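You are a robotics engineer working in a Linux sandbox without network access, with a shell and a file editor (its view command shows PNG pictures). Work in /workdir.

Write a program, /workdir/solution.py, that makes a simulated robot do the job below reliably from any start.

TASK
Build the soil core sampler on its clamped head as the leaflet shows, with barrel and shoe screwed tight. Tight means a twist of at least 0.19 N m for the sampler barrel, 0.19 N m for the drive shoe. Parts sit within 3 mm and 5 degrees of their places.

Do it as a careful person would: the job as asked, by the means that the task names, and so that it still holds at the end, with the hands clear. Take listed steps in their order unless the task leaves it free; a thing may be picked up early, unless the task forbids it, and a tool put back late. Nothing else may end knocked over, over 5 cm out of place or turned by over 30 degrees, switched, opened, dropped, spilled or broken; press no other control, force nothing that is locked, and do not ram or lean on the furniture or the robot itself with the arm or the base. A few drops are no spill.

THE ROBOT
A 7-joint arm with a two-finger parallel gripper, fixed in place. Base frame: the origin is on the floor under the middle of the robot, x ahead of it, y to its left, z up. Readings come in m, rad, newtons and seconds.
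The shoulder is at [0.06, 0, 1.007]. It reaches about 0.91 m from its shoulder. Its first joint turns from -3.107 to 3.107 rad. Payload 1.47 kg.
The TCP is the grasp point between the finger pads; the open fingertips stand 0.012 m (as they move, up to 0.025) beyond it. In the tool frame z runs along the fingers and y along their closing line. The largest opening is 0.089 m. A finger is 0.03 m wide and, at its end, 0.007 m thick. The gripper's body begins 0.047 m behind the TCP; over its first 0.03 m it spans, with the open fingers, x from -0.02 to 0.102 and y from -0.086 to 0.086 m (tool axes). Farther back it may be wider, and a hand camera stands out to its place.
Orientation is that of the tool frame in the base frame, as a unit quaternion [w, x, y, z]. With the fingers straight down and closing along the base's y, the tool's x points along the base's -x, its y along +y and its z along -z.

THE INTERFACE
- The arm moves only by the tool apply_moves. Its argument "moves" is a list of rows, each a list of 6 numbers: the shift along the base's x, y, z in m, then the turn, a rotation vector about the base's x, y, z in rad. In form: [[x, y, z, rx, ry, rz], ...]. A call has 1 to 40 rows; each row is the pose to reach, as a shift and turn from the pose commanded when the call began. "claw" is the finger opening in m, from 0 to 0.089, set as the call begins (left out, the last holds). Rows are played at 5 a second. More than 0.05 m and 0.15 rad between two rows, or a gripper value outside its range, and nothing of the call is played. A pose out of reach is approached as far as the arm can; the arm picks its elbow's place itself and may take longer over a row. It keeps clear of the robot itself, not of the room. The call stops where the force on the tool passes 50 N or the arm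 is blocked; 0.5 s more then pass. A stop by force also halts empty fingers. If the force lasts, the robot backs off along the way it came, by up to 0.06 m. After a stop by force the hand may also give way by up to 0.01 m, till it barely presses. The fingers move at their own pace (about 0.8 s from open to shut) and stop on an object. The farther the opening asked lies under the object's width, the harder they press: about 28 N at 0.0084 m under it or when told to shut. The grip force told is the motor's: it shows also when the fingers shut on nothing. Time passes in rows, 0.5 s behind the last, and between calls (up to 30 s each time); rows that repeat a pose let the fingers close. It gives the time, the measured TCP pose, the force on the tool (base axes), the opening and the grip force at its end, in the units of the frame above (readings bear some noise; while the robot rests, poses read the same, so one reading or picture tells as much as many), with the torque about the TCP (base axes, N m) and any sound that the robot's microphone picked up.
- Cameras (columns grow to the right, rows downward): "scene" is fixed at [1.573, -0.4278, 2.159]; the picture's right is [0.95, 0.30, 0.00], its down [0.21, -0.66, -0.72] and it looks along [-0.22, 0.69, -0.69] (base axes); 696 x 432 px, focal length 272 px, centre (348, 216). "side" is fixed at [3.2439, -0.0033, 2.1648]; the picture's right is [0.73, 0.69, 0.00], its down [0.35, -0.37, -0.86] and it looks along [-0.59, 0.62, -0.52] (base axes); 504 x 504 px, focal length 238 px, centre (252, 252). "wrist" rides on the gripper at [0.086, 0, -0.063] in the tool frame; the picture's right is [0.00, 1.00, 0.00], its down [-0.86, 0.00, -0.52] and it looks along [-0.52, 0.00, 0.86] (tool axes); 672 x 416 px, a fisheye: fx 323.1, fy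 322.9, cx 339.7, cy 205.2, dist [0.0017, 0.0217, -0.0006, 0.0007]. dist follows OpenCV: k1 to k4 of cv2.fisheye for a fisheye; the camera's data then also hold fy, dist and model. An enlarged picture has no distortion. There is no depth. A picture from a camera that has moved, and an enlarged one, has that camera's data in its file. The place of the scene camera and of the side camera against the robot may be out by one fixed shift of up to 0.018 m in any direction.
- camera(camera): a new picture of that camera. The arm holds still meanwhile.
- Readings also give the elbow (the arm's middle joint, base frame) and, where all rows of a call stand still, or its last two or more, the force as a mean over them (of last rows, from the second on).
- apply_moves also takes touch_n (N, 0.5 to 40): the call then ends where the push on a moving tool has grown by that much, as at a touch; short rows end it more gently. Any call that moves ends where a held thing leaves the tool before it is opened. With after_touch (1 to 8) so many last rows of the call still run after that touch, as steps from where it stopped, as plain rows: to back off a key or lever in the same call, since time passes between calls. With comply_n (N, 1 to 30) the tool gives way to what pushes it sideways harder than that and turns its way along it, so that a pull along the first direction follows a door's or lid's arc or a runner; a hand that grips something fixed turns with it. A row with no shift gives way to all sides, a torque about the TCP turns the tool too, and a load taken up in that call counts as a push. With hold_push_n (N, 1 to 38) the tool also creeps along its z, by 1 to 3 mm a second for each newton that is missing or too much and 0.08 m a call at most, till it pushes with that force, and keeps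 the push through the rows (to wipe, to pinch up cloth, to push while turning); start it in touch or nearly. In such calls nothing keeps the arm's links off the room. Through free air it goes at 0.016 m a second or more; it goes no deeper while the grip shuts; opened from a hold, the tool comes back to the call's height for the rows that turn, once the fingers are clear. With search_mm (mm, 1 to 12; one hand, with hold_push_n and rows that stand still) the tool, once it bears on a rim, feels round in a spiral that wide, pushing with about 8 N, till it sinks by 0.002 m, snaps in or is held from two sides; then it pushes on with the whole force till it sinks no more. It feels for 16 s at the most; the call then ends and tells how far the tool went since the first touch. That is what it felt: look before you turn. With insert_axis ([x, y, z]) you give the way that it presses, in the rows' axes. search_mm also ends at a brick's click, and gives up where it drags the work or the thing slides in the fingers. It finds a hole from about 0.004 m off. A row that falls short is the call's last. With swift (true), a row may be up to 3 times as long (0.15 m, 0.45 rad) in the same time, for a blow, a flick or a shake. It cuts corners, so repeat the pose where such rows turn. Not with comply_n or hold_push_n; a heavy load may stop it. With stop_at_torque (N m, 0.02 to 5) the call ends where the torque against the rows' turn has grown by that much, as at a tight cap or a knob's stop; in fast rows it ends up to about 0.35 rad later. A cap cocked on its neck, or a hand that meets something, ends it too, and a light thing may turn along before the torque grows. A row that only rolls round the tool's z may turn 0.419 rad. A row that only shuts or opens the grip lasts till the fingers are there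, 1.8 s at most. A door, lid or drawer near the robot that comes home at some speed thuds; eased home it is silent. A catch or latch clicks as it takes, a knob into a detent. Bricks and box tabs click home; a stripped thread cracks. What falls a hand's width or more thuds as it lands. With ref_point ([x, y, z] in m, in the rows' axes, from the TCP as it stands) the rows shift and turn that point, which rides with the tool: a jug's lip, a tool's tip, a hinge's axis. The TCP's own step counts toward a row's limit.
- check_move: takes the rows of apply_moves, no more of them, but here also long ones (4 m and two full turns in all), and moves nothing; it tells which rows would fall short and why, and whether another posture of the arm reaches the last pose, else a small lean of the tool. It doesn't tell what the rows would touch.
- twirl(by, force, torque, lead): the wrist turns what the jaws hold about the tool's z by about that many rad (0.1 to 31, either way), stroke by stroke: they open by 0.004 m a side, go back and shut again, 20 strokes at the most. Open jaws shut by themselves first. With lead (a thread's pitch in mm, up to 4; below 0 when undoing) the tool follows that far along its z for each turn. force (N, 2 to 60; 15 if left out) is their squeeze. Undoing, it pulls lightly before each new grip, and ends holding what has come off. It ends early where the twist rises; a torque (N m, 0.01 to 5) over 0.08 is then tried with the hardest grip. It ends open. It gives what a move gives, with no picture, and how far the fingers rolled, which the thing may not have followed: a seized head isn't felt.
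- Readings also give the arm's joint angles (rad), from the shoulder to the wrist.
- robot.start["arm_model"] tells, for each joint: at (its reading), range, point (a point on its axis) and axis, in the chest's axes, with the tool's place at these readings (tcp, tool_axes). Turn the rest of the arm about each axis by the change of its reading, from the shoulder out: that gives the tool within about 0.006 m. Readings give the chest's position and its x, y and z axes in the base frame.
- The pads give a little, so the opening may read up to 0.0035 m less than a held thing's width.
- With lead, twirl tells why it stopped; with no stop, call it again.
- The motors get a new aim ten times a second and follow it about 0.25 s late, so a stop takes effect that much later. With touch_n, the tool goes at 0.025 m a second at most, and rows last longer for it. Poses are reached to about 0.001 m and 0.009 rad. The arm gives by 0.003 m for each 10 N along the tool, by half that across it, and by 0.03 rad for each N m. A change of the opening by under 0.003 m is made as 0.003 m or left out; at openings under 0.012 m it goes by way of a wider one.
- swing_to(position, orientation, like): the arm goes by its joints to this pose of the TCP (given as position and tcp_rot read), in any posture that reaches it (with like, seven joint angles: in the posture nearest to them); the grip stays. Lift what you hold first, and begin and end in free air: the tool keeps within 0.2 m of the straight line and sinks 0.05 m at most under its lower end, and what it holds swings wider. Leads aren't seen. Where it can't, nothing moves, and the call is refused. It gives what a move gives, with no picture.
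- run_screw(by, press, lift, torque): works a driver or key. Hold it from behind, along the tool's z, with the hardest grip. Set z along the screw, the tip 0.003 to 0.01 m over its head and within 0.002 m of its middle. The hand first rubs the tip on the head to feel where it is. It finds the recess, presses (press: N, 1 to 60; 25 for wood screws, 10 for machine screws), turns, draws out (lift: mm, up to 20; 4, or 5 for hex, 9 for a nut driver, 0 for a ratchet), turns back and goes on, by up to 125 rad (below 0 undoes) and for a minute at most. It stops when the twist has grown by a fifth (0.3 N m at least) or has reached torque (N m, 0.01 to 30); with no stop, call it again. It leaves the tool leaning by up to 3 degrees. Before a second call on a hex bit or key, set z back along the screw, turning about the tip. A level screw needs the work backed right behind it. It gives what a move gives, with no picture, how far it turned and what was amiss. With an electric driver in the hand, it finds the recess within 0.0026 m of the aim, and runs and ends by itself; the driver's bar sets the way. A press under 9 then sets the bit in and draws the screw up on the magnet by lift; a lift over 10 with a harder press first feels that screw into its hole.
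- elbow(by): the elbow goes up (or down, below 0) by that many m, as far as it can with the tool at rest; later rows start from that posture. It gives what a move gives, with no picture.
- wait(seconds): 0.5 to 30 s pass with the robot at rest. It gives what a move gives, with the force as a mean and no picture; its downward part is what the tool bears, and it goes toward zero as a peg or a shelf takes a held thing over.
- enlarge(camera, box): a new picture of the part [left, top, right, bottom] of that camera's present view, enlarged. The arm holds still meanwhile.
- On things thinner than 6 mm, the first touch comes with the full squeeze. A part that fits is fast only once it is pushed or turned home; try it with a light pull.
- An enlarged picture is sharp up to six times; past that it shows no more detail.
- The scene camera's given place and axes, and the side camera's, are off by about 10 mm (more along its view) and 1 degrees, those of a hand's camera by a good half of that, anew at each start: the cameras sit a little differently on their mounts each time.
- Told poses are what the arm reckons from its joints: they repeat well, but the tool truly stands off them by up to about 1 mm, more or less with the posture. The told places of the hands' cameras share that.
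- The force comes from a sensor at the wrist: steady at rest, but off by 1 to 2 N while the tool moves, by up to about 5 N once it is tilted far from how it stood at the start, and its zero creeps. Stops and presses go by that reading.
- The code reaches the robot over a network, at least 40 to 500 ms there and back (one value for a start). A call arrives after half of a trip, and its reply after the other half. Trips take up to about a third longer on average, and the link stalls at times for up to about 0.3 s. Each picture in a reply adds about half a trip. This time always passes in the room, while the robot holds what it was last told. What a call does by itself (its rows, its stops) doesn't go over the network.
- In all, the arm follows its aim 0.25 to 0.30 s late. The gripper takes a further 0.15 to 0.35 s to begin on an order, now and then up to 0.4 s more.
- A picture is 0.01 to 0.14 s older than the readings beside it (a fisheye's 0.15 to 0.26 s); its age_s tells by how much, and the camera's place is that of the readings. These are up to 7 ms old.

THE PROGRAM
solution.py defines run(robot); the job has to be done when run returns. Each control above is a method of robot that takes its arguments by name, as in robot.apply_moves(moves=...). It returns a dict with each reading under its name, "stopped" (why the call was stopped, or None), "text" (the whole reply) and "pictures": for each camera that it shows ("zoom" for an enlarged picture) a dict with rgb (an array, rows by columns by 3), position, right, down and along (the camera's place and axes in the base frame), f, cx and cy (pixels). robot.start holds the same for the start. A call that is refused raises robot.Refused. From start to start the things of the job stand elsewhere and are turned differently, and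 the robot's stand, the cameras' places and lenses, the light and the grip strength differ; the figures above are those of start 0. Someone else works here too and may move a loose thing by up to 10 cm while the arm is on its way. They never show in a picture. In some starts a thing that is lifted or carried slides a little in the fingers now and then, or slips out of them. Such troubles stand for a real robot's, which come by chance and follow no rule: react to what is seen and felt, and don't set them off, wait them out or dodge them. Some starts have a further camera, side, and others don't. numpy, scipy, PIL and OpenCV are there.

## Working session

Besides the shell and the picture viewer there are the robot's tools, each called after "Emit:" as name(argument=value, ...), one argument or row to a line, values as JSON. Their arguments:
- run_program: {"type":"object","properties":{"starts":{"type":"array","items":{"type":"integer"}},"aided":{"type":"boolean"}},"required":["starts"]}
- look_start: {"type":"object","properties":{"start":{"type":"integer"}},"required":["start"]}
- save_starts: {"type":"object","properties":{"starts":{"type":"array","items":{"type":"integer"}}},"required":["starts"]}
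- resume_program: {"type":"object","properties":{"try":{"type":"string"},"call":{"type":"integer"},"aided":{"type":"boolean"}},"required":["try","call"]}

Start 0 reads:
time_s: 0.0
position: [0.2484, 0.378, 1.0389]
tcp_rot: [0.0, 0.002, 1.0, -0.001]
contact_force: [0.0, 0.0, 0.0]
ft_torque: [0.0, 0.0, 0.0]
width: 0.0888
gripper_force: 0.0
joint angles: [1.114, -0.19, -0.005, 2.039, -0.002, 1.295, -2.03]
elbow: [0.0581, -0.004, 1.3051]
chest position: [-0.0, 0.0, 1.007]
chest axes: [[1.0, 0.0002, 0.0], [-0.0002, 1.0, 0.0], [0.0, 0.0, 1.0]]
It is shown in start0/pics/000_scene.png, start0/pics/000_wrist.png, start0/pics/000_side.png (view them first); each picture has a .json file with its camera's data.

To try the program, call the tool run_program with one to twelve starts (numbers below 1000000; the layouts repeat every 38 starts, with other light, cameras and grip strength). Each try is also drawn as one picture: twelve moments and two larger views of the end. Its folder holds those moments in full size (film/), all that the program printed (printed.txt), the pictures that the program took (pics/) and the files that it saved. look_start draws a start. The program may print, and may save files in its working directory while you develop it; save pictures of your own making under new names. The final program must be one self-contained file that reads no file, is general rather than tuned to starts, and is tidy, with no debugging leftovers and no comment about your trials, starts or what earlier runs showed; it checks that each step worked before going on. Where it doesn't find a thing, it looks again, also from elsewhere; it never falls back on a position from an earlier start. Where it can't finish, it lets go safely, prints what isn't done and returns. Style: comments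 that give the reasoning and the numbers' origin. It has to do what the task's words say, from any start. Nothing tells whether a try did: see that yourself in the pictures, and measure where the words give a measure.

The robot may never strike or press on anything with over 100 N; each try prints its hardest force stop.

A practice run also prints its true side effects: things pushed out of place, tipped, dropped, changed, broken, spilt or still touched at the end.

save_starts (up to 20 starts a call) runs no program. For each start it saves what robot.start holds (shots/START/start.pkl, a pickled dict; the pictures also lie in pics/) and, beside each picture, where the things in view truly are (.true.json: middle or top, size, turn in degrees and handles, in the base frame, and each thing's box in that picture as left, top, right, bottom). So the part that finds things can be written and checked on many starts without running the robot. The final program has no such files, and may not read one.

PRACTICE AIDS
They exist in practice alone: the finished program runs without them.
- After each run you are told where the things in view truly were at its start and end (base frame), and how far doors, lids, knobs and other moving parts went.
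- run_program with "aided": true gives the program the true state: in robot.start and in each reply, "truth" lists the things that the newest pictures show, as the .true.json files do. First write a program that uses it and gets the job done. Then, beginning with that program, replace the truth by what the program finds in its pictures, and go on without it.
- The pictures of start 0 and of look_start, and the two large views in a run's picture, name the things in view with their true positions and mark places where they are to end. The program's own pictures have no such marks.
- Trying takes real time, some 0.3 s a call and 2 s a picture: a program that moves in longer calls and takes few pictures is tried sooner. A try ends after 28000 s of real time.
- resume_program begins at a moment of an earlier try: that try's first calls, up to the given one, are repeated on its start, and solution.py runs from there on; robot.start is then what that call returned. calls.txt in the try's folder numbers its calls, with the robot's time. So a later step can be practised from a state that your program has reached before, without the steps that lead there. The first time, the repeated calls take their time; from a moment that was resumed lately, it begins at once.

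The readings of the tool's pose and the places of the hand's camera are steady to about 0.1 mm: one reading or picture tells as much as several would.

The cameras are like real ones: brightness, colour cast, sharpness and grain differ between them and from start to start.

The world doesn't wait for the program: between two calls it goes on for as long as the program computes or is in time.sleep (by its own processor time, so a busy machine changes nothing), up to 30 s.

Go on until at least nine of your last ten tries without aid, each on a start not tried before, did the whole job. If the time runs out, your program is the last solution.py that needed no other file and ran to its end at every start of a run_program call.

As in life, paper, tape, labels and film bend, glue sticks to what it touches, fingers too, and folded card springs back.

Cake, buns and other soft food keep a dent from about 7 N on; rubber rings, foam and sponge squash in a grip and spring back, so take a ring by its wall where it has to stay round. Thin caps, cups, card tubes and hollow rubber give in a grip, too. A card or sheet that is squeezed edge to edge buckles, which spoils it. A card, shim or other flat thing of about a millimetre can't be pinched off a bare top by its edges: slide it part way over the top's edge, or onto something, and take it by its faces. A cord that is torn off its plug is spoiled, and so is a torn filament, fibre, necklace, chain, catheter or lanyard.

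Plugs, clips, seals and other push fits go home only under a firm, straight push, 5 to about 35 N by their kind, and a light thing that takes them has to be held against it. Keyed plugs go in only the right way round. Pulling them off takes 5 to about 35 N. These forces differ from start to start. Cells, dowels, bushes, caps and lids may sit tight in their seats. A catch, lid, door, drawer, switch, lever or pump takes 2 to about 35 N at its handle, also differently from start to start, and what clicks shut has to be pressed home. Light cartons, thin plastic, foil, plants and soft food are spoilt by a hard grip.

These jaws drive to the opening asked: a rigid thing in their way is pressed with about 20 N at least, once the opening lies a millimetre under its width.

```bash
cd /workdir; ls -laR . | head -50; for f in start0/pics/*.json; do echo $f; cat $f; echo; done
```

```text
.:
total 16
drwxr-xr-x  4 agent agent 4096 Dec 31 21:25 .
drwxr-xr-x 22 root  root  4096 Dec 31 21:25 ..
drwxr-xr-x  2 agent agent 4096 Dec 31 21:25 pics
drwxr-xr-x  3 agent agent 4096 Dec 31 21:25 start0

./pics:
total 8
drwxr-xr-x 2 agent agent 4096 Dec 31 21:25 .
drwxr-xr-x 4 agent agent 4096 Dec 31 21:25 ..

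./start0:
total 12
drwxr-xr-x 3 agent agent 4096 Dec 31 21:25 .
drwxr-xr-x 4 agent agent 4096 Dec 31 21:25 ..
drwxr-xr-x 2 agent agent 4096 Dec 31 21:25 pics

./start0/pics:
total 1192
drwxr-xr-x 2 agent agent   4096 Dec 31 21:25 .
drwxr-xr-x 3 agent agent   4096 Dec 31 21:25 ..
-rw-r--r-- 1 agent agent    196 Jan  1  1970 000_scene.json
-rw-r--r-- 1 agent agent 520143 Jan  1  1970 000_scene.png
-rw-r--r-- 1 agent agent    196 Jan  1  1970 000_side.json
-rw-r--r-- 1 agent agent 368152 Jan  1  1970 000_side.png
-rw-r--r-- 1 agent agent    273 Jan  1  1970 000_wrist.json
-rw-r--r-- 1 agent agent 311261 Jan  1  1970 000_wrist.png
start0/pics/000_scene.json
{"position": [1.573, -0.4278, 2.159], "right": [0.9528, 0.3037, 0.0], "down": [0.2097, -0.6577, -0.7235], "along": [-0.2198, 0.6893, -0.6903], "f": 271.5, "cx": 348.0, "cy": 216.0, "age_s": 0.042}
start0/pics/000_side.json
{"position": [3.2439, -0.0033, 2.1648], "right": [0.7267, 0.6869, 0.0], "down": [0.3537, -0.3742, -0.8572], "along": [-0.5888, 0.623, -0.515], "f": 238.0, "cx": 252.0, "cy": 252.0, "age_s": 0.037}
start0/pics/000_wrist.json
{"position": [0.1628, 0.3789, 1.1016], "right": [0.0029, 1.0, -0.0009], "down": [0.8567, -0.0021, 0.5158], "along": [0.5158, -0.0023, -0.8567], "f": 323.1, "cx": 339.7, "cy": 205.2, "fy": 322.9, "dist": [0.0017, 0.0217, -0.0006, 0.0007], "model": "fisheye", "age_s": 0.203}
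```

View /workdir/start0/pics/000_scene.png

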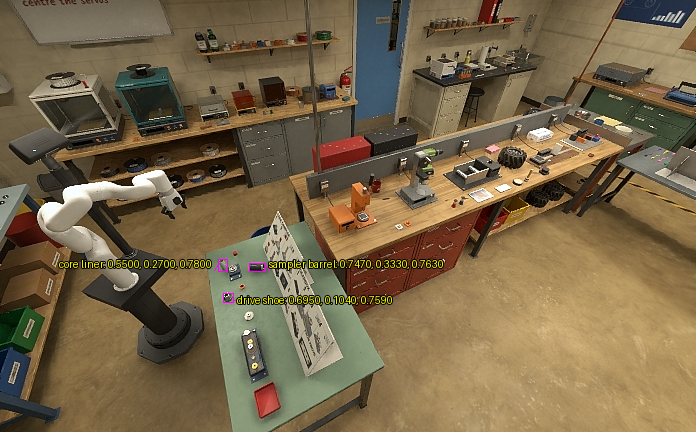

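View /workdir/start0/pics/000_wrist.png

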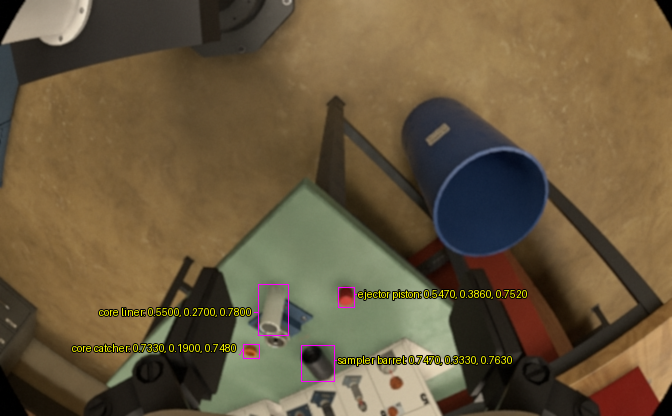

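View /workdir/start0/pics/000_side.png

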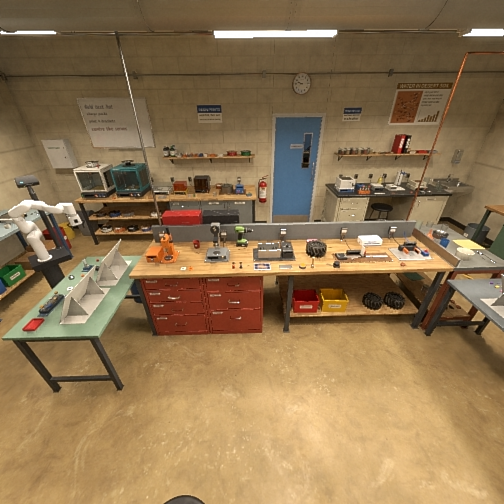

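Emit:
save_starts(
  starts=[0,1,2,3,4,5,6,7,8,9,10,11,12,13,14,15,16,17,18,19],
)

```text
shots/0: start.pkl, pics/000_scene.true.json, pics/000_wrist.true.json, pics/000_side.true.json
shots/1: start.pkl, pics/000_scene.true.json, pics/000_wrist.true.json, pics/000_side.true.json
shots/2: start.pkl, pics/000_scene.true.json, pics/000_wrist.true.json, pics/000_side.true.json
shots/3: start.pkl, pics/000_scene.true.json, pics/000_wrist.true.json, pics/000_side.true.json
shots/4: start.pkl, pics/000_scene.true.json, pics/000_wrist.true.json, pics/000_side.true.json
shots/5: start.pkl, pics/000_scene.true.json, pics/000_wrist.true.json, pics/000_side.true.json
shots/6: start.pkl, pics/000_scene.true.json, pics/000_wrist.true.json, pics/000_side.true.json
shots/7: start.pkl, pics/000_scene.true.json, pics/000_wrist.true.json, pics/000_side.true.json
shots/8: start.pkl, pics/000_scene.true.json, pics/000_wrist.true.json, pics/000_side.true.json
shots/9: start.pkl, pics/000_scene.true.json, pics/000_wrist.true.json, pics/000_side.true.json
shots/10: start.pkl, pics/000_scene.true.json, pics/000_wrist.true.json, pics/000_side.true.json
shots/11: start.pkl, pics/000_scene.true.json, pics/000_wrist.true.json, pics/000_side.true.json
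shots/12: start.pkl, pics/000_scene.true.json, pics/000_wrist.true.json, pics/000_side.true.json
shots/13: start.pkl, pics/000_scene.true.json, pics/000_wrist.true.json, pics/000_side.true.json
shots/14: start.pkl, pics/000_scene.true.json, pics/000_wrist.true.json, pics/000_side.true.json
shots/15: start.pkl, pics/000_scene.true.json, pics/000_wrist.true.json, pics/000_side.true.json
shots/16: start.pkl, pics/000_scene.true.json, pics/000_wrist.true.json, pics/000_side.true.json
shots/17: start.pkl, pics/000_scene.true.json, pics/000_wrist.true.json, pics/000_side.true.json
shots/18: start.pkl, pics/000_scene.true.json, pics/000_wrist.true.json, pics/000_side.true.json
shots/19: start.pkl, pics/000_scene.true.json, pics/000_wrist.true.json, pics/000_side.true.json
```

```bash
cd /workdir; ls -R shots | head -40; cat shots/0/pics/*.true.json; nproc; free -g; python3 -c "import sys,cv2,scipy,numpy;print(sys.version,cv2.__version__,scipy.__version__,numpy.__version__)"; pip list 2>/dev/null
```

```text
shots:
0
1
10
11
12
13
14
15
16
17
18
19
2
3
4
5
6
7
8
9

shots/0:
pics
start.pkl

shots/0/pics:
000_scene.json
000_scene.png
000_scene.true.json
000_side.json
000_side.png
000_side.true.json
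000_wrist.json
000_wrist.png
000_wrist.true.json

shots/1:
pics
start.pkl
{"time_s": 0.0, "things": [{"name": "ejector piston", "centre": [0.547, 0.386, 0.752], "size": [0.025, 0.025, 0.024], "yaw": 26.0, "tilt": 0, "foot_top_z": [0.74, 0.764]}, {"name": "core liner", "centre": [0.55, 0.27, 0.78], "size": [0.03, 0.03, 0.08], "yaw": 27.0, "tilt": 0, "foot_top_z": [0.74, 0.82], "box": [218, 259, 227, 271]}, {"name": "core catcher", "centre": [0.733, 0.19, 0.748], "size": [0.03, 0.03, 0.016], "yaw": 134.0, "tilt": 0, "foot_top_z": [0.74, 0.755]}, {"name": "sampler barrel", "centre": [0.747, 0.333, 0.763], "size": [0.047, 0.047, 0.08], "yaw": 19.0, "tilt": 90, "foot_top_z": [0.74, 0.787], "box": [249, 263, 265, 271]}, {"name": "drive shoe", "centre": [0.695, 0.104, 0.759], "size": [0.047, 0.047, 0.038], "yaw": 132.0, "tilt": 0, "foot_top_z": [0.74, 0.778], "box": [223, 293, 233, 302]}]}{"time_s": 0.0, "things": [{"name": "ejector piston", "centre": [0.547, 0.386, 0.752], "size": [0.025, 0.025, 0.024], "yaw": 26.0, "tilt": 0, "foot_top_z": [0.74, 0.764]}, {"name": "core liner", "centre": [0.55, 0.27, 0.78], "size": [0.03, 0.03, 0.08], "yaw": 27.0, "tilt": 0, "foot_top_z": [0.74, 0.82]}, {"name": "core catcher", "centre": [0.733, 0.19, 0.748], "size": [0.03, 0.03, 0.016], "yaw": 134.0, "tilt": 0, "foot_top_z": [0.74, 0.755]}, {"name": "sampler barrel", "centre": [0.747, 0.333, 0.763], "size": [0.047, 0.047, 0.08], "yaw": 19.0, "tilt": 90, "foot_top_z": [0.74, 0.787]}, {"name": "drive shoe", "centre": [0.695, 0.104, 0.759], "size": [0.047, 0.047, 0.038], "yaw": 132.0, "tilt": 0, "foot_top_z": [0.74, 0.778]}]}{"time_s": 0.0, "things": [{"name": "ejector piston", "centre": [0.547, 0.386, 0.752], "size": [0.025, 0.025, 0.024], "yaw": 26.0, "tilt": 0, "foot_top_z": [0.74, 0.764], "box":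 [338, 287, 354, 307]}, {"name": "core liner", "centre": [0.55, 0.27, 0.78], "size": [0.03, 0.03, 0.08], "yaw": 27.0, "tilt": 0, "foot_top_z": [0.74, 0.82], "box": [258, 284, 288, 335]}, {"name": "core catcher", "centre": [0.733, 0.19, 0.748], "size": [0.03, 0.03, 0.016], "yaw": 134.0, "tilt": 0, "foot_top_z": [0.74, 0.755], "box": [243, 344, 259, 358]}, {"name": "sampler barrel", "centre": [0.747, 0.333, 0.763], "size": [0.047, 0.047, 0.08], "yaw": 19.0, "tilt": 90, "foot_top_z": [0.74, 0.787], "box": [301, 345, 334, 381]}, {"name": "drive shoe", "centre": [0.695, 0.104, 0.759], "size": [0.047, 0.047, 0.038], "yaw": 132.0, "tilt": 0, "foot_top_z": [0.74, 0.778]}]}2
               total        used        free      shared  buff/cache   available
Mem:               3           0           3           0           0           3
Swap:              0           0           0
3.13.15 (main, Aug  5 2026, 12:25:43) [GCC 15.3.0] 4.12.0 1.16.1 2.3.5
```

Emit:
save_starts(
  starts=[20,21,22,23,24,25,26,27,28,29,30,31,32,33,34,35,36,37],
)

```text
shots/20: start.pkl, pics/000_scene.true.json, pics/000_wrist.true.json, pics/000_side.true.json
shots/21: start.pkl, pics/000_scene.true.json, pics/000_wrist.true.json, pics/000_side.true.json
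shots/22: start.pkl, pics/000_scene.true.json, pics/000_wrist.true.json, pics/000_side.true.json
shots/23: start.pkl, pics/000_scene.true.json, pics/000_wrist.true.json, pics/000_side.true.json
shots/24: start.pkl, pics/000_scene.true.json, pics/000_wrist.true.json, pics/000_side.true.json
shots/25: start.pkl, pics/000_scene.true.json, pics/000_wrist.true.json, pics/000_side.true.json
shots/26: start.pkl, pics/000_scene.true.json, pics/000_wrist.true.json, pics/000_side.true.json
shots/27: start.pkl, pics/000_scene.true.json, pics/000_wrist.true.json, pics/000_side.true.json
shots/28: start.pkl, pics/000_scene.true.json, pics/000_wrist.true.json, pics/000_side.true.json
shots/29: start.pkl, pics/000_scene.true.json, pics/000_wrist.true.json, pics/000_side.true.json
shots/30: start.pkl, pics/000_scene.true.json, pics/000_wrist.true.json, pics/000_side.true.json
shots/31: start.pkl, pics/000_scene.true.json, pics/000_wrist.true.json, pics/000_side.true.json
shots/32: start.pkl, pics/000_scene.true.json, pics/000_wrist.true.json, pics/000_side.true.json
shots/33: start.pkl, pics/000_scene.true.json, pics/000_wrist.true.json, pics/000_side.true.json
shots/34: start.pkl, pics/000_scene.true.json, pics/000_wrist.true.json, pics/000_side.true.json
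shots/35: start.pkl, pics/000_scene.true.json, pics/000_wrist.true.json, pics/000_side.true.json
shots/36: start.pkl, pics/000_scene.true.json, pics/000_wrist.true.json, pics/000_side.true.json
shots/37: start.pkl, pics/000_scene.true.json, pics/000_wrist.true.json, pics/000_side.true.json
```

```bash
cd /workdir; cat > /tmp/a.py <<'E'
import pickle,json,glob,numpy as np
np.set_printoptions(precision=4,suppress=True,linewidth=200)
s=pickle.load(open('shots/0/start.pkl','rb'))
for k,v in s.items():
    if k=='pictures':
        for c,p in v.items(): print(c,{a:(b if a!='rgb' else b.shape) for a,b in p.items()})
    else: print(k,repr(v))
for i in range(38):
    s=pickle.load(open(f'shots/{i}/start.pkl','rb'))
    T={}
    for f in glob.glob(f'shots/{i}/pics/*.true.json'):
        for t in json.load(open(f))['things']: T[t['name']]=t
    print(i,s['position'],s['tcp_rot'],list(s['pictures']),s['pictures']['scene']['position'])
    for n,t in sorted(T.items()): print('    ',n,t['centre'],t['size'],t['yaw'],t['tilt'],t['foot_top_z'])
E
python3 /tmp/a.py
```

```text
stopped None
text 'time_s: 0.0\nposition: [0.2484, 0.378, 1.0389]\ntcp_rot: [0.0, 0.002, 1.0, -0.001]\ncontact_force: [0.0, 0.0, 0.0]\nft_torque: [0.0, 0.0, 0.0]\nwidth: 0.0888\ngripper_force: 0.0\njoint angles: [1.114, -0.19, -0.005, 2.039, -0.002, 1.295, -2.03]\nelbow: [0.0581, -0.004, 1.3051]\nchest position: [-0.0, 0.0, 1.007]\nchest axes: [[1.0, 0.0002, 0.0], [-0.0002, 1.0, 0.0], [0.0, 0.0, 1.0]]'
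time_s 0.0
position [0.2484, 0.378, 1.0389]
tcp_rot [0.0, 0.002, 1.0, -0.001]
contact_force [0.0, 0.0, 0.0]
ft_torque [0.0, 0.0, 0.0]
width 0.0888
gripper_force 0.0
joint angles [1.114, -0.19, -0.005, 2.039, -0.002, 1.295, -2.03]
elbow [0.0581, -0.004, 1.3051]
chest position [-0.0, 0.0, 1.007]
chest axes [[1.0, 0.0002, 0.0], [-0.0002, 1.0, 0.0], [0.0, 0.0, 1.0]]
scene {'position': array([ 1.573 , -0.4278,  2.159 ]), 'right': array([0.9528, 0.3037, 0.    ]), 'down': array([ 0.2097, -0.6577, -0.7235]), 'along': array([-0.2198,  0.6893, -0.6903]), 'f': 271.5, 'cx': 348.0, 'cy': 216.0, 'age_s': 0.042, 'rgb': (432, 696, 3)}
wrist {'position': array([0.1628, 0.3789, 1.1016]), 'right': array([ 0.0029,  1.    , -0.0009]), 'down': array([ 0.8567, -0.0021,  0.5158]), 'along': array([ 0.5158, -0.0023, -0.8567]), 'f': 323.1, 'cx': 339.7, 'cy': 205.2, 'fy': 322.9, 'dist': array([ 0.0017,  0.0217, -0.0006,  0.0007]), 'model': 'fisheye', 'age_s': 0.203, 'rgb': (416, 672, 3)}
side {'position': array([ 3.2439, -0.0033,  2.1648]), 'right': array([0.7267, 0.6869, 0.    ]), 'down': array([ 0.3537, -0.3742, -0.8572]), 'along': array([-0.5888,  0.623 , -0.515 ]), 'f': 238.0, 'cx': 252.0, 'cy': 252.0, 'age_s': 0.037, 'rgb': (504, 504, 3)}
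arm_model {'at': [1.11317, -0.19094, -0.00471, 2.03854, -0.00105, 1.29521, -2.02964], 'range': [[-3.05433, 3.05433], [-2.02458, 2.05949], [-3.05433, 3.05433], [-0.05236, 3.15905], [-3.05433, 3.05433], [-1.65806, 3.10669], [-3.05433, 3.05433]], 'point': [[0.06, 0.0, 0.0], [0.06, 0.0, 0.0], [0.0354, -0.0499, 0.2877], [0.0584, -0.0038, 0.2976], [0.2147, 0.3101, 0.2786], [0.2147, 0.3101, 0.2786], [0.2486, 0.378, 0.1816]], 'axis': [[0.0, 0.0, 1.0], [-0.8971, 0.4418, 0.0], [-0.0839, -0.1703, 0.9818], [-0.8951, 0.4459, 0.0009], [0.4287, 0.8612, -0.2731], [-0.8952, 0.4456, -0.0001], [-0.0004, -0.001, -1.0]], 'slides': [False, False, False, False, False, False, False], 'tcp': [0.2485, 0.3779, 0.0318], 'tool_axes': [[-1.0, 0.0031, 0.0004], [0.0031, 1.0, -0.001], [-0.0004, -0.001, -1.0]]}
0 [0.2484, 0.378, 1.0389] [0.0, 0.002, 1.0, -0.001] ['scene', 'wrist', 'side'] [ 1.573  -0.4278  2.159 ]
     core catcher [0.733, 0.19, 0.748] [0.03, 0.03, 0.016] 134.0 0 [0.74, 0.755]
     core liner [0.55, 0.27, 0.78] [0.03, 0.03, 0.08] 27.0 0 [0.74, 0.82]
     drive shoe [0.695, 0.104, 0.759] [0.047, 0.047, 0.038] 132.0 0 [0.74, 0.778]
     ejector piston [0.547, 0.386, 0.752] [0.025, 0.025, 0.024] 26.0 0 [0.74, 0.764]
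     sampler barrel [0.747, 0.333, 0.763] [0.047, 0.047, 0.08] 19.0 90 [0.74, 0.787]
1 [0.409, 0.099, 1.1089] [-0.001, -0.001, 1.0, 0.0] ['scene', 'wrist', 'side'] [ 0.8865 -0.9755  1.5448]
     core catcher [0.491, 0.384, 0.748] [0.03, 0.03, 0.016] 179.0 0 [0.74, 0.755]
     core liner [0.501, 0.3, 0.78] [0.03, 0.03, 0.08] -12.0 0 [0.74, 0.82]
     drive shoe [0.742, 0.038, 0.759] [0.047, 0.047, 0.038] -100.0 0 [0.74, 0.778]
     ejector piston [0.619, 0.224, 0.752] [0.025, 0.025, 0.024] 3.0 0 [0.74, 0.764]
     sampler barrel [0.446, 0.197, 0.763] [0.047, 0.047, 0.08] 169.0 90 [0.74, 0.787]
2 [0.2857, 0.3271, 1.0113] [0.0, 0.0, 1.0, 0.0] ['scene', 'wrist', 'side'] [0.2335 0.6466 1.4285]
     core catcher [0.524, 0.367, 0.748] [0.03, 0.03, 0.016] -74.0 2 [0.74, 0.757]
     core liner [0.385, 0.432, 0.78] [0.03, 0.03, 0.08] 88.0 0 [0.74, 0.82]
     drive shoe [0.401, 0.233, 0.759] [0.047, 0.047, 0.038] 174.0 0 [0.74, 0.778]
     ejector piston [0.423, 0.356, 0.752] [0.025, 0.025, 0.024] -44.0 0 [0.74, 0.764]
     sampler barrel [0.672, 0.214, 0.763] [0.047, 0.047, 0.08] -159.0 90 [0.74, 0.787]
3 [0.3878, 0.2518, 1.0801] [0.0, 0.0, 1.0, 0.0] ['scene', 'wrist', 'side'] [ 0.0418 -0.6193  1.4494]
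     core catcher [0.484, 0.252, 0.748] [0.03, 0.03, 0.016] -21.0 0 [0.74, 0.755]
     core liner [0.501, 0.184, 0.78] [0.03, 0.03, 0.08] 67.0 0 [0.74, 0.82]
     drive shoe [0.518, 0.417, 0.759] [0.047, 0.047, 0.038] -28.0 0 [0.74, 0.778]
     ejector piston [0.629, 0.226, 0.752] [0.025, 0.025, 0.024] -40.0 0 [0.74, 0.764]
     sampler barrel [0.648, 0.291, 0.763] [0.047, 0.047, 0.08] 130.0 90 [0.74, 0.787]
4 [0.3648, 0.1422, 1.0944] [0.0, 0.0, 1.0, 0.0] ['scene', 'wrist', 'side'] [ 2.2645 -0.4615  2.3145]
     core catcher [0.533, 0.246, 0.748] [0.03, 0.03, 0.016] -27.0 0 [0.74, 0.755]
     core liner [0.704, 0.258, 0.78] [0.03, 0.03, 0.08] -13.0 0 [0.74, 0.82]
     drive shoe [0.743, 0.083, 0.759] [0.047, 0.047, 0.038] 135.0 0 [0.74, 0.778]
     sampler barrel [0.804, 0.185, 0.763] [0.047, 0.047, 0.08] 65.0 90 [0.74, 0.787]
5 [0.1445, 0.3934, 1.0315] [0.0, -0.001, 1.0, 0.0] ['scene', 'wrist', 'side'] [0.0531 0.631  1.2716]
     core catcher [0.523, 0.378, 0.748] [0.03, 0.03, 0.016] -117.0 0 [0.74, 0.755]
     core liner [0.301, 0.412, 0.78] [0.03, 0.03, 0.08] 89.0 0 [0.74, 0.82]
     drive shoe [0.591, 0.438, 0.759] [0.047, 0.047, 0.038] -53.0 0 [0.74, 0.778]
     ejector piston [0.5, 0.243, 0.752] [0.025, 0.025, 0.024] -176.0 0 [0.74, 0.764]
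     sampler barrel [0.603, 0.103, 0.763] [0.047, 0.047, 0.08] 110.0 90 [0.74, 0.787]
6 [0.2107, 0.4746, 1.0828] [0.0, 0.0, 1.0, 0.0] ['scene', 'wrist', 'side'] [ 1.6125 -2.6933  1.8705]
     core catcher [0.503, 0.194, 0.748] [0.03, 0.03, 0.016] 119.0 0 [0.74, 0.755]
     core liner [0.48, 0.392, 0.78] [0.03, 0.03, 0.08] -27.0 0 [0.74, 0.82]
     drive shoe [0.626, 0.194, 0.759] [0.047, 0.047, 0.038] -136.0 0 [0.74, 0.778]
     ejector piston [0.431, 0.316, 0.752] [0.025, 0.025, 0.024] -17.0 0 [0.74, 0.764]
     sampler barrel [0.699, 0.134, 0.763] [0.047, 0.047, 0.08] -113.0 90 [0.74, 0.787]
7 [0.4118, -0.0286, 1.0299] [0.001, 0.0, 1.0, 0.0] ['scene', 'wrist', 'side'] [-0.3707  1.0519  2.2828]
     core catcher [0.339, 0.427, 0.748] [0.03, 0.03, 0.016] 120.0 0 [0.74, 0.755]
     core liner [0.448, 0.426, 0.78] [0.03, 0.03, 0.08] -2.0 0 [0.74, 0.82]
     drive shoe [0.622, 0.432, 0.759] [0.047, 0.047, 0.038] -155.0 0 [0.74, 0.778]
     ejector piston [0.489, 0.464, 0.752] [0.025, 0.025, 0.024] 44.0 0 [0.74, 0.764]
     sampler barrel [0.65, 0.245, 0.763] [0.047, 0.047, 0.08] 41.0 90 [0.74, 0.787]
8 [0.4279, 0.3194, 1.0198] [0.0, 0.0, 1.0, 0.0] ['scene', 'wrist', 'side'] [ 0.2348 -0.4757  1.2817]
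     core catcher [0.316, 0.276, 0.748] [0.03, 0.03, 0.016] -112.0 0 [0.74, 0.755]
     core liner [0.272, 0.32, 0.78] [0.03, 0.03, 0.08] -10.0 0 [0.74, 0.82]
     drive shoe [0.603, 0.186, 0.759] [0.047, 0.047, 0.038] -108.0 0 [0.74, 0.778]
     ejector piston [0.504, 0.152, 0.752] [0.025, 0.025, 0.024] -168.0 0 [0.74, 0.764]
     leaflet [0.709, 0.466, 0.873] [0.42, 0.193, 0.265] -41.0 0 [0.74, 1.005]
     sampler barrel [0.487, 0.419, 0.763] [0.047, 0.047, 0.08] 40.0 90 [0.74, 0.787]
9 [0.4123, 0.2179, 1.0359] [0.0, -0.002, 1.0, 0.001] ['scene', 'wrist', 'side'] [ 0.0418 -0.4742  1.4394]
     core catcher [0.523, 0.227, 0.748] [0.03, 0.03, 0.016] 110.0 2 [0.74, 0.757]
     core liner [0.598, 0.145, 0.78] [0.03, 0.03, 0.08] -13.0 0 [0.74, 0.82]
     drive shoe [0.667, 0.313, 0.759] [0.047, 0.047, 0.038] 132.0 0 [0.74, 0.778]
     ejector piston [0.532, 0.119, 0.752] [0.025, 0.025, 0.024] -142.0 0 [0.74, 0.764]
     sampler barrel [0.696, 0.111, 0.763] [0.047, 0.047, 0.08] -95.0 90 [0.74, 0.787]
10 [0.1651, 0.318, 1.0589] [0.0, 0.0, 1.0, 0.0] ['scene', 'wrist', 'side'] [0.3956 0.6354 1.4291]
     core catcher [0.523, 0.358, 0.748] [0.03, 0.03, 0.016] 160.0 0 [0.74, 0.755]
     core liner [0.628, 0.469, 0.78] [0.03, 0.03, 0.08] 146.0 0 [0.74, 0.82]
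     drive shoe [0.519, 0.5, 0.759] [0.047, 0.047, 0.038] -38.0 0 [0.74, 0.778]
     ejector piston [0.572, 0.315, 0.752] [0.025, 0.025, 0.024] 88.0 0 [0.74, 0.764]
     sampler barrel [0.655, 0.255, 0.763] [0.047, 0.047, 0.08] 62.0 90 [0.74, 0.787]
11 [0.1288, 0.3743, 1.0301] [0.0, -0.001, 1.0, 0.0] ['scene', 'wrist', 'side'] [0.4049 0.4914 1.427 ]
     core catcher [0.551, 0.324, 0.748] [0.03, 0.03, 0.016] -94.0 0 [0.74, 0.755]
     core liner [0.313, 0.301, 0.78] [0.03, 0.03, 0.08] 48.0 0 [0.74, 0.82]
     drive shoe [0.431, 0.365, 0.759] [0.047, 0.047, 0.038] -30.0 0 [0.74, 0.778]
     ejector piston [0.425, 0.188, 0.752] [0.025, 0.025, 0.024] -123.0 0 [0.74, 0.764]
     sampler barrel [0.528, 0.187, 0.763] [0.047, 0.047, 0.08] 74.0 90 [0.74, 0.787]
12 [0.4435, -0.0386, 1.0457] [0.001, -0.001, 1.0, 0.0] ['scene', 'wrist', 'side'] [-0.2906  0.2444  1.5394]
     core catcher [0.473, 0.283, 0.748] [0.03, 0.03, 0.016] -136.0 0 [0.74, 0.755]
     core liner [0.643, 0.342, 0.78] [0.03, 0.03, 0.08] 44.0 0 [0.74, 0.82]
     drive shoe [0.71, 0.283, 0.759] [0.047, 0.047, 0.038] -30.0 0 [0.74, 0.778]
     ejector piston [0.529, 0.381, 0.752] [0.025, 0.025, 0.024] 172.0 0 [0.74, 0.764]
     sampler barrel [0.569, 0.217, 0.763] [0.047, 0.047, 0.08] -80.0 90 [0.74, 0.787]
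13 [0.3835, 0.0812, 1.0806] [0.0, -0.001, 1.0, 0.0] ['scene', 'wrist', 'side'] [ 0.6373 -0.0715  2.2993]
     core catcher [0.519, 0.205, 0.748] [0.03, 0.03, 0.016] 158.0 0 [0.74, 0.755]
     core liner [0.505, 0.396, 0.78] [0.03, 0.03, 0.08] -75.0 0 [0.74, 0.82]
     drive shoe [0.754, 0.125, 0.759] [0.047, 0.047, 0.038] -96.0 0 [0.74, 0.778]
     ejector piston [0.66, 0.293, 0.752] [0.025, 0.025, 0.024] 15.0 0 [0.74, 0.764]
     sampler barrel [0.64, 0.176, 0.763] [0.047, 0.047, 0.08] 35.0 90 [0.74, 0.787]
14 [0.3758, 0.1095, 1.1089] [0.0, 0.0, 1.0, 0.0] ['scene', 'wrist', 'side'] [ 0.0506 -0.4757  1.436 ]
     core catcher [0.688, 0.113, 0.748] [0.03, 0.03, 0.016] -104.0 0 [0.74, 0.755]
     core liner [0.637, 0.284, 0.78] [0.03, 0.03, 0.08] -21.0 0 [0.74, 0.82]
     drive shoe [0.694, 0.215, 0.759] [0.047, 0.047, 0.038] -59.0 0 [0.74, 0.778]
     ejector piston [0.546, 0.33, 0.752] [0.025, 0.025, 0.024] -129.0 0 [0.74, 0.764]
     sampler barrel [0.614, 0.064, 0.763] [0.047, 0.047, 0.08] -128.0 90 [0.74, 0.787]
15 [0.5262, -0.0941, 1.0092] [0.0, -0.001, 1.0, -0.001] ['scene', 'wrist', 'side'] [ 0.4167 -0.1452  2.0772]
     core catcher [0.493, 0.396, 0.748] [0.03, 0.03, 0.016] -27.0 0 [0.74, 0.755]
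     core liner [0.363, 0.306, 0.78] [0.03, 0.03, 0.08] -164.0 0 [0.74, 0.82]
     drive shoe [0.779, 0.234, 0.759] [0.047, 0.047, 0.038] -121.0 0 [0.74, 0.778]
     ejector piston [0.444, 0.266, 0.752] [0.025, 0.025, 0.024] -145.0 0 [0.74, 0.764]
     gearbox cover [0.895, -0.074, 0.799] [0.196, 0.05, 0.018] -45.0 0 [0.79, 0.809]
     idler [0.764, 0.085, 0.751] [0.052, 0.052, 0.023] -37.0 0 [0.74, 0.763]
     sampler barrel [0.691, 0.287, 0.763] [0.047, 0.047, 0.08] 100.0 90 [0.74, 0.787]
     stripped gear [0.885, -0.065, 0.778] [0.052, 0.052, 0.023] -37.0 0 [0.767, 0.79]
     thumb nut [0.835, -0.015, 0.805] [0.026, 0.026, 0.019] -45.0 0 [0.796, 0.815]
16 [0.4739, -0.1283, 1.0923] [0.0, 0.0, 1.0, 0.0] ['scene', 'wrist', 'side'] [0.0742 0.6381 1.4393]
     core catcher [0.632, 0.275, 0.748] [0.03, 0.03, 0.016] -28.0 0 [0.74, 0.755]
     core liner [0.597, 0.369, 0.78] [0.03, 0.03, 0.08] -110.0 0 [0.74, 0.82]
     drive shoe [0.573, 0.126, 0.759] [0.047, 0.047, 0.038] 106.0 0 [0.74, 0.778]
     ejector piston [0.52, 0.302, 0.752] [0.025, 0.025, 0.024] -99.0 0 [0.74, 0.764]
     sampler barrel [0.776, 0.09, 0.763] [0.047, 0.047, 0.08] 111.0 90 [0.74, 0.787]
17 [0.2149, 0.3039, 1.0581] [0.0, 0.0, 1.0, 0.0] ['scene', 'wrist', 'side'] [0.3933 0.4927 1.4269]
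     core catcher [0.684, 0.265, 0.748] [0.03, 0.03, 0.016] -162.0 0 [0.74, 0.755]
     core liner [0.49, 0.263, 0.78] [0.03, 0.03, 0.08] -67.0 0 [0.74, 0.82]
     drive shoe [0.674, 0.367, 0.759] [0.047, 0.047, 0.038] 132.0 0 [0.74, 0.778]
     ejector piston [0.61, 0.441, 0.752] [0.025, 0.025, 0.024] -141.0 0 [0.74, 0.764]
     sampler barrel [0.494, 0.384, 0.763] [0.047, 0.047, 0.08] -127.0 90 [0.74, 0.787]
18 [0.5255, -0.0465, 1.0321] [-0.001, 0.0, 1.0, 0.001] ['scene', 'wrist', 'side'] [ 3.0509 -0.8718  1.7918]
     core catcher [0.729, 0.349, 0.748] [0.03, 0.03, 0.016] -73.0 0 [0.74, 0.755]
     core liner [0.442, 0.367, 0.78] [0.03, 0.03, 0.08] 36.0 0 [0.74, 0.82]
     drive shoe [0.713, 0.255, 0.759] [0.047, 0.047, 0.038] -102.0 0 [0.74, 0.778]
     ejector piston [0.569, 0.437, 0.752] [0.025, 0.025, 0.024] -142.0 0 [0.74, 0.764]
     sampler barrel [0.755, 0.088, 0.763] [0.047, 0.047, 0.08] -141.0 90 [0.74, 0.787]
19 [0.4632, 0.266, 1.0165] [0.0, 0.0, 1.0, 0.0] ['scene', 'wrist', 'side'] [0.217  0.6286 1.4334]
     core catcher [0.489, 0.415, 0.748] [0.03, 0.03, 0.016] -109.0 0 [0.74, 0.755]
     core liner [0.526, 0.366, 0.78] [0.03, 0.03, 0.08] -92.0 0 [0.74, 0.82]
     drive shoe [0.591, 0.204, 0.759] [0.047, 0.047, 0.038] -101.0 0 [0.74, 0.778]
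     ejector piston [0.358, 0.421, 0.752] [0.025, 0.025, 0.024] -36.0 0 [0.74, 0.764]
     idler [0.728, 0.05, 0.751] [0.052, 0.052, 0.023] -37.0 0 [0.74, 0.763]
     leaflet [0.725, 0.459, 0.873] [0.42, 0.193, 0.265] -27.0 0 [0.74, 1.005]
     sampler barrel [0.349, 0.323, 0.763] [0.047, 0.047, 0.08] -91.0 90 [0.74, 0.787]
20 [0.4214, -0.0472, 1.0315] [0.0, 0.0, 1.0, 0.0] ['scene', 'wrist', 'side'] [0.2425 0.6397 1.4366]
     core catcher [0.622, 0.426, 0.748] [0.03, 0.03, 0.016] -58.0 0 [0.74, 0.755]
     core liner [0.583, 0.162, 0.78] [0.03, 0.03, 0.08] -120.0 0 [0.74, 0.82]
     drive shoe [0.689, 0.119, 0.759] [0.047, 0.047, 0.038] -177.0 0 [0.74, 0.778]
     ejector piston [0.52, 0.415, 0.752] [0.025, 0.025, 0.024] -55.0 0 [0.74, 0.764]
     sampler barrel [0.763, 0.266, 0.763] [0.047, 0.047, 0.08] -33.0 90 [0.74, 0.787]
21 [0.2976, 0.3894, 1.0408] [0.0, 0.0, 1.0, 0.0] ['scene', 'wrist', 'side'] [0.2327 0.642  1.429 ]
     core catcher [0.577, 0.344, 0.748] [0.03, 0.03, 0.016] 62.0 0 [0.74, 0.755]
     core liner [0.509, 0.427, 0.78] [0.03, 0.03, 0.08] -63.0 0 [0.74, 0.82]
     drive shoe [0.489, 0.212, 0.759] [0.047, 0.047, 0.038] -117.0 0 [0.74, 0.778]
     ejector piston [0.516, 0.33, 0.752] [0.025, 0.025, 0.024] 26.0 0 [0.74, 0.764]
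     sampler barrel [0.623, 0.136, 0.763] [0.047, 0.047, 0.08] 54.0 90 [0.74, 0.787]
22 [0.2759, 0.3425, 1.0545] [-0.002, 0.0, 1.0, 0.0] ['scene', 'wrist', 'side'] [0.4335 0.1704 2.2384]
     core catcher [0.414, 0.382, 0.748] [0.03, 0.03, 0.016] 0.0 0 [0.74, 0.755]
     core liner [0.479, 0.401, 0.78] [0.03, 0.03, 0.08] -15.0 0 [0.74, 0.82]
     drive shoe [0.608, 0.448, 0.759] [0.047, 0.047, 0.038] 15.0 0 [0.74, 0.778]
     ejector piston [0.713, 0.328, 0.752] [0.025, 0.025, 0.024] 34.0 0 [0.74, 0.764]
     sampler barrel [0.668, 0.221, 0.763] [0.047, 0.047, 0.08] 160.0 90 [0.74, 0.787]
23 [0.464, 0.0646, 1.1051] [0.001, -0.001, 1.0, 0.0] ['scene', 'wrist', 'side'] [0.3962 0.4892 1.4275]
     core catcher [0.666, 0.191, 0.748] [0.03, 0.03, 0.016] 101.0 0 [0.74, 0.755]
     core liner [0.592, 0.166, 0.78] [0.03, 0.03, 0.08] 79.0 0 [0.74, 0.82]
     drive shoe [0.464, 0.242, 0.759] [0.047, 0.047, 0.038] -124.0 0 [0.74, 0.778]
     ejector piston [0.401, 0.219, 0.752] [0.025, 0.025, 0.024] -67.0 0 [0.74, 0.764]
     sampler barrel [0.681, -0.059, 0.763] [0.047, 0.047, 0.08] 104.0 90 [0.74, 0.787]
24 [0.4364, 0.0271, 1.0924] [0.0, 0.0, 1.0, -0.002] ['scene', 'wrist', 'side'] [ 2.5985 -0.3059  2.28  ]
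     core catcher [0.649, 0.061, 0.748] [0.03, 0.03, 0.016] 71.0 0 [0.74, 0.755]
     core liner [0.422, 0.256, 0.78] [0.03, 0.03, 0.08] -140.0 0 [0.74, 0.82]
     drive shoe [0.513, 0.082, 0.759] [0.047, 0.047, 0.038] -74.0 0 [0.74, 0.778]
     ejector piston [0.44, 0.106, 0.752] [0.025, 0.025, 0.024] 19.0 0 [0.74, 0.764]
     sampler barrel [0.578, 0.011, 0.763] [0.047, 0.047, 0.08] 16.0 90 [0.74, 0.787]
25 [0.4119, -0.0578, 1.0404] [0.001, 0.0, 1.0, 0.0] ['scene', 'wrist', 'side'] [ 1.7866 -0.5022  2.2118]
     core catcher [0.546, 0.175, 0.748] [0.03, 0.03, 0.016] 75.0 0 [0.74, 0.755]
     core liner [0.52, 0.451, 0.78] [0.03, 0.03, 0.08] -13.0 0 [0.74, 0.82]
     drive shoe [0.614, 0.147, 0.759] [0.047, 0.047, 0.038] 19.0 0 [0.74, 0.778]
     ejector piston [0.381, 0.321, 0.752] [0.025, 0.025, 0.024] 0.0 0 [0.74, 0.764]
     sampler barrel [0.588, 0.254, 0.763] [0.047, 0.047, 0.08] -62.0 90 [0.74, 0.787]
26 [0.3969, 0.0565, 1.1041] [0.001, 0.0, 1.0, -0.003] ['scene', 'wrist', 'side'] [0.0643 0.6342 1.4331]
     core catcher [0.464, 0.287, 0.748] [0.03, 0.03, 0.016] -77.0 0 [0.74, 0.755]
     core liner [0.468, 0.176, 0.78] [0.03, 0.03, 0.08] 35.0 0 [0.74, 0.82]
     drive shoe [0.77, 0.122, 0.759] [0.047, 0.047, 0.038] -21.0 0 [0.74, 0.778]
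     ejector piston [0.359, 0.24, 0.752] [0.025, 0.025, 0.024] -31.0 0 [0.74, 0.764]
     sampler barrel [0.614, 0.293, 0.763] [0.047, 0.047, 0.08] 130.0 90 [0.74, 0.787]
27 [0.2612, 0.3196, 1.0191] [0.0, 0.0, 1.0, 0.0] ['scene', 'wrist', 'side'] [ 1.2482 -1.2801  2.0872]
     core catcher [0.653, 0.236, 0.748] [0.03, 0.03, 0.016] 124.0 0 [0.74, 0.755]
     core liner [0.459, 0.354, 0.78] [0.03, 0.03, 0.08] 165.0 0 [0.74, 0.82]
     drive shoe [0.399, 0.188, 0.759] [0.047, 0.047, 0.038] 51.0 0 [0.74, 0.778]
     ejector piston [0.441, 0.294, 0.752] [0.025, 0.025, 0.024] 174.0 0 [0.74, 0.764]
     sampler barrel [0.615, 0.132, 0.763] [0.047, 0.047, 0.08] -60.0 90 [0.74, 0.787]
28 [0.2209, 0.3822, 1.0841] [0.0, 0.0, 1.0, -0.001] ['scene', 'wrist', 'side'] [0.3923 0.505  1.4267]
     core catcher [0.578, 0.254, 0.748] [0.03, 0.03, 0.016] 34.0 0 [0.74, 0.755]
     core liner [0.488, 0.533, 0.78] [0.03, 0.03, 0.08] -44.0 0 [0.74, 0.82]
     drive shoe [0.608, 0.444, 0.759] [0.047, 0.047, 0.038] -10.0 0 [0.74, 0.778]
     ejector piston [0.529, 0.467, 0.752] [0.025, 0.025, 0.024] 179.0 0 [0.74, 0.764]
     sampler barrel [0.399, 0.413, 0.763] [0.047, 0.047, 0.08] -179.0 90 [0.74, 0.787]
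29 [0.451, -0.1041, 1.0162] [0.001, 0.003, 1.0, 0.0] ['scene', 'wrist', 'side'] [0.0751 0.4963 1.4373]
     core catcher [0.607, 0.383, 0.748] [0.03, 0.03, 0.016] -153.0 0 [0.74, 0.755]
     core liner [0.52, 0.473, 0.78] [0.03, 0.03, 0.08] 141.0 0 [0.74, 0.82]
     drive shoe [0.72, 0.19, 0.759] [0.047, 0.047, 0.038] 145.0 0 [0.74, 0.778]
     ejector piston [0.485, 0.272, 0.752] [0.025, 0.025, 0.024] -100.0 0 [0.74, 0.764]
     gearbox cover [0.58, -0.235, 0.799] [0.196, 0.05, 0.018] -90.0 0 [0.79, 0.809]
     idler [0.6, -0.03, 0.751] [0.052, 0.052, 0.023] -83.0 0 [0.74, 0.763]
     output gear [0.58, -0.272, 0.778] [0.056, 0.056, 0.023] -90.0 0 [0.767, 0.79]
     sampler barrel [0.57, 0.12, 0.763] [0.047, 0.047, 0.08] -70.0 90 [0.74, 0.787]
     stripped gear [0.58, -0.222, 0.778] [0.052, 0.052, 0.023] -83.0 0 [0.767, 0.79]
     thumb nut [0.58, -0.151, 0.805] [0.026, 0.026, 0.019] -90.0 0 [0.796, 0.815]
30 [0.4394, 0.2038, 1.0825] [0.0, 0.0, 1.0, 0.0] ['scene', 'wrist', 'side'] [ 1.976  -0.6518  2.2981]
     core catcher [0.369, 0.287, 0.748] [0.03, 0.03, 0.016] 63.0 0 [0.74, 0.755]
     core liner [0.4, 0.242, 0.78] [0.03, 0.03, 0.08] 34.0 0 [0.74, 0.82]
     drive shoe [0.537, 0.241, 0.759] [0.047, 0.047, 0.038] 112.0 0 [0.74, 0.778]
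     ejector piston [0.53, 0.358, 0.752] [0.025, 0.025, 0.024] -84.0 0 [0.74, 0.764]
     idler [0.693, 0.085, 0.751] [0.052, 0.052, 0.023] -37.0 0 [0.74, 0.763]
     leaflet [0.64, 0.506, 0.873] [0.42, 0.193, 0.265] -46.0 0 [0.74, 1.005]
     sampler barrel [0.458, 0.435, 0.763] [0.047, 0.047, 0.08] 23.0 90 [0.74, 0.787]
31 [0.2684, 0.2834, 1.0629] [0.0, -0.001, 1.0, 0.0] ['scene', 'wrist', 'side'] [0.4033 0.6314 1.4313]
     core catcher [0.616, 0.448, 0.748] [0.03, 0.03, 0.016] -144.0 0 [0.74, 0.755]
     core liner [0.617, 0.298, 0.78] [0.03, 0.03, 0.08] -61.0 0 [0.74, 0.82]
     drive shoe [0.705, 0.208, 0.759] [0.047, 0.047, 0.038] -58.0 0 [0.74, 0.778]
     ejector piston [0.423, 0.506, 0.752] [0.025, 0.025, 0.024] 34.0 0 [0.74, 0.764]
     sampler barrel [0.731, 0.374, 0.763] [0.047, 0.047, 0.08] 116.0 90 [0.74, 0.787]
32 [0.4511, 0.0773, 1.051] [0.0, 0.001, 1.0, 0.001] ['scene', 'wrist', 'side'] [0.0714 0.644  1.434 ]
     core catcher [0.548, 0.271, 0.748] [0.03, 0.03, 0.016] 111.0 0 [0.74, 0.755]
     core liner [0.421, 0.3, 0.78] [0.03, 0.03, 0.08] -65.0 0 [0.74, 0.82]
     drive shoe [0.702, 0.395, 0.759] [0.047, 0.047, 0.038] -86.0 0 [0.74, 0.778]
     ejector piston [0.513, 0.366, 0.752] [0.025, 0.025, 0.024] 61.0 0 [0.74, 0.764]
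     sampler barrel [0.723, 0.078, 0.763] [0.047, 0.047, 0.08] 179.0 90 [0.74, 0.787]
33 [0.5258, -0.0934, 1.0148] [0.0, 0.0, 1.0, 0.0] ['scene', 'wrist', 'side'] [ 0.9983 -1.9308  1.9929]
     core catcher [0.595, 0.419, 0.748] [0.03, 0.03, 0.016] -81.0 0 [0.74, 0.755]
     core liner [0.51, 0.404, 0.78] [0.03, 0.03, 0.08] -68.0 0 [0.74, 0.82]
     drive shoe [0.577, 0.332, 0.759] [0.047, 0.047, 0.038] -167.0 0 [0.74, 0.778]
     ejector piston [0.681, 0.287, 0.752] [0.025, 0.025, 0.024] -110.0 0 [0.74, 0.764]
     sampler barrel [0.801, 0.167, 0.763] [0.047, 0.047, 0.08] -81.0 90 [0.74, 0.787]
34 [0.452, 0.2067, 1.0567] [0.0, 0.0, 1.0, 0.0] ['scene', 'wrist', 'side'] [0.2442 0.6388 1.2789]
     core catcher [0.347, 0.25, 0.748] [0.03, 0.03, 0.016] -30.0 0 [0.74, 0.755]
     core liner [0.644, 0.21, 0.78] [0.03, 0.03, 0.08] 51.0 0 [0.74, 0.82]
     drive shoe [0.677, 0.056, 0.759] [0.047, 0.047, 0.038] -172.0 0 [0.74, 0.778]
     ejector piston [0.422, 0.246, 0.752] [0.025, 0.025, 0.024] 136.0 0 [0.74, 0.764]
     leaflet [0.725, 0.408, 0.873] [0.42, 0.193, 0.265] -37.0 0 [0.74, 1.005]
     sampler barrel [0.55, 0.249, 0.763] [0.047, 0.047, 0.08] -151.0 90 [0.74, 0.787]
35 [0.4306, 0.2642, 1.0865] [0.0, 0.0, 1.0, 0.0] ['scene', 'wrist', 'side'] [0.0768 0.6349 1.2863]
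     core catcher [0.464, 0.324, 0.748] [0.03, 0.03, 0.016] 140.0 0 [0.74, 0.755]
     core liner [0.603, 0.379, 0.78] [0.03, 0.03, 0.08] 55.0 0 [0.74, 0.82]
     drive shoe [0.701, 0.182, 0.759] [0.047, 0.047, 0.038] -5.0 0 [0.74, 0.778]
     ejector piston [0.536, 0.202, 0.752] [0.025, 0.025, 0.024] -58.0 0 [0.74, 0.764]
     sampler barrel [0.5, 0.397, 0.763] [0.047, 0.047, 0.08] 141.0 90 [0.74, 0.787]
36 [0.332, 0.4163, 1.0614] [0.001, 0.0, 1.0, 0.0] ['scene', 'wrist', 'side'] [ 0.0654 -0.6286  1.4386]
     core catcher [0.555, 0.401, 0.748] [0.03, 0.03, 0.016] 47.0 0 [0.74, 0.755]
     core liner [0.596, 0.224, 0.78] [0.03, 0.03, 0.08] 136.0 0 [0.74, 0.82]
     drive shoe [0.639, 0.119, 0.759] [0.047, 0.047, 0.038] 30.0 0 [0.74, 0.778]
     ejector piston [0.524, 0.317, 0.752] [0.025, 0.025, 0.024] 157.0 0 [0.74, 0.764]
     sampler barrel [0.795, 0.201, 0.763] [0.047, 0.047, 0.08] 133.0 90 [0.74, 0.787]
37 [0.4284, -0.1934, 1.1087] [0.0, 0.0, 1.0, 0.0] ['scene', 'wrist', 'side'] [0.0621 0.4732 1.2832]
     core catcher [0.543, 0.135, 0.748] [0.03, 0.03, 0.016] -79.0 0 [0.74, 0.755]
     core liner [0.548, 0.211, 0.78] [0.03, 0.03, 0.08] 120.0 0 [0.74, 0.82]
     drive shoe [0.633, 0.165, 0.759] [0.047, 0.047, 0.038] 91.0 0 [0.74, 0.778]
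     ejector piston [0.574, 0.358, 0.752] [0.025, 0.025, 0.024] 147.0 0 [0.74, 0.764]
     sampler barrel [0.769, 0.199, 0.763] [0.047, 0.047, 0.08] -51.0 90 [0.74, 0.787]
```

```bash
cd /workdir; ls; ls shots | wc -l
```

```text
pics
shots
start0
38
```

Emit:
look_start(
  start=8,
)

```text
time_s: 0.0
position: [0.4279, 0.3194, 1.0198]
tcp_rot: [0.0, 0.0, 1.0, 0.0]
contact_force: [0.0, 0.0, 0.0]
ft_torque: [0.0, 0.0, 0.0]
width: 0.0888
gripper_force: 0.0
joint angles: [0.681, 0.03, 0.035, 1.854, 0.0, 1.257, -2.426]
elbow: [0.1059, 0.0399, 1.2981]
chest position: [0.0001, 0.0, 1.0068]
chest axes: [[1.0, 0.0, 0.0], [0.0, 1.0, 0.0], [0.0, 0.0, 1.0]]
pictures: runs/003_start8/pics/000_scene.png, runs/003_start8/pics/000_wrist.png, runs/003_start8/pics/000_side.png
```

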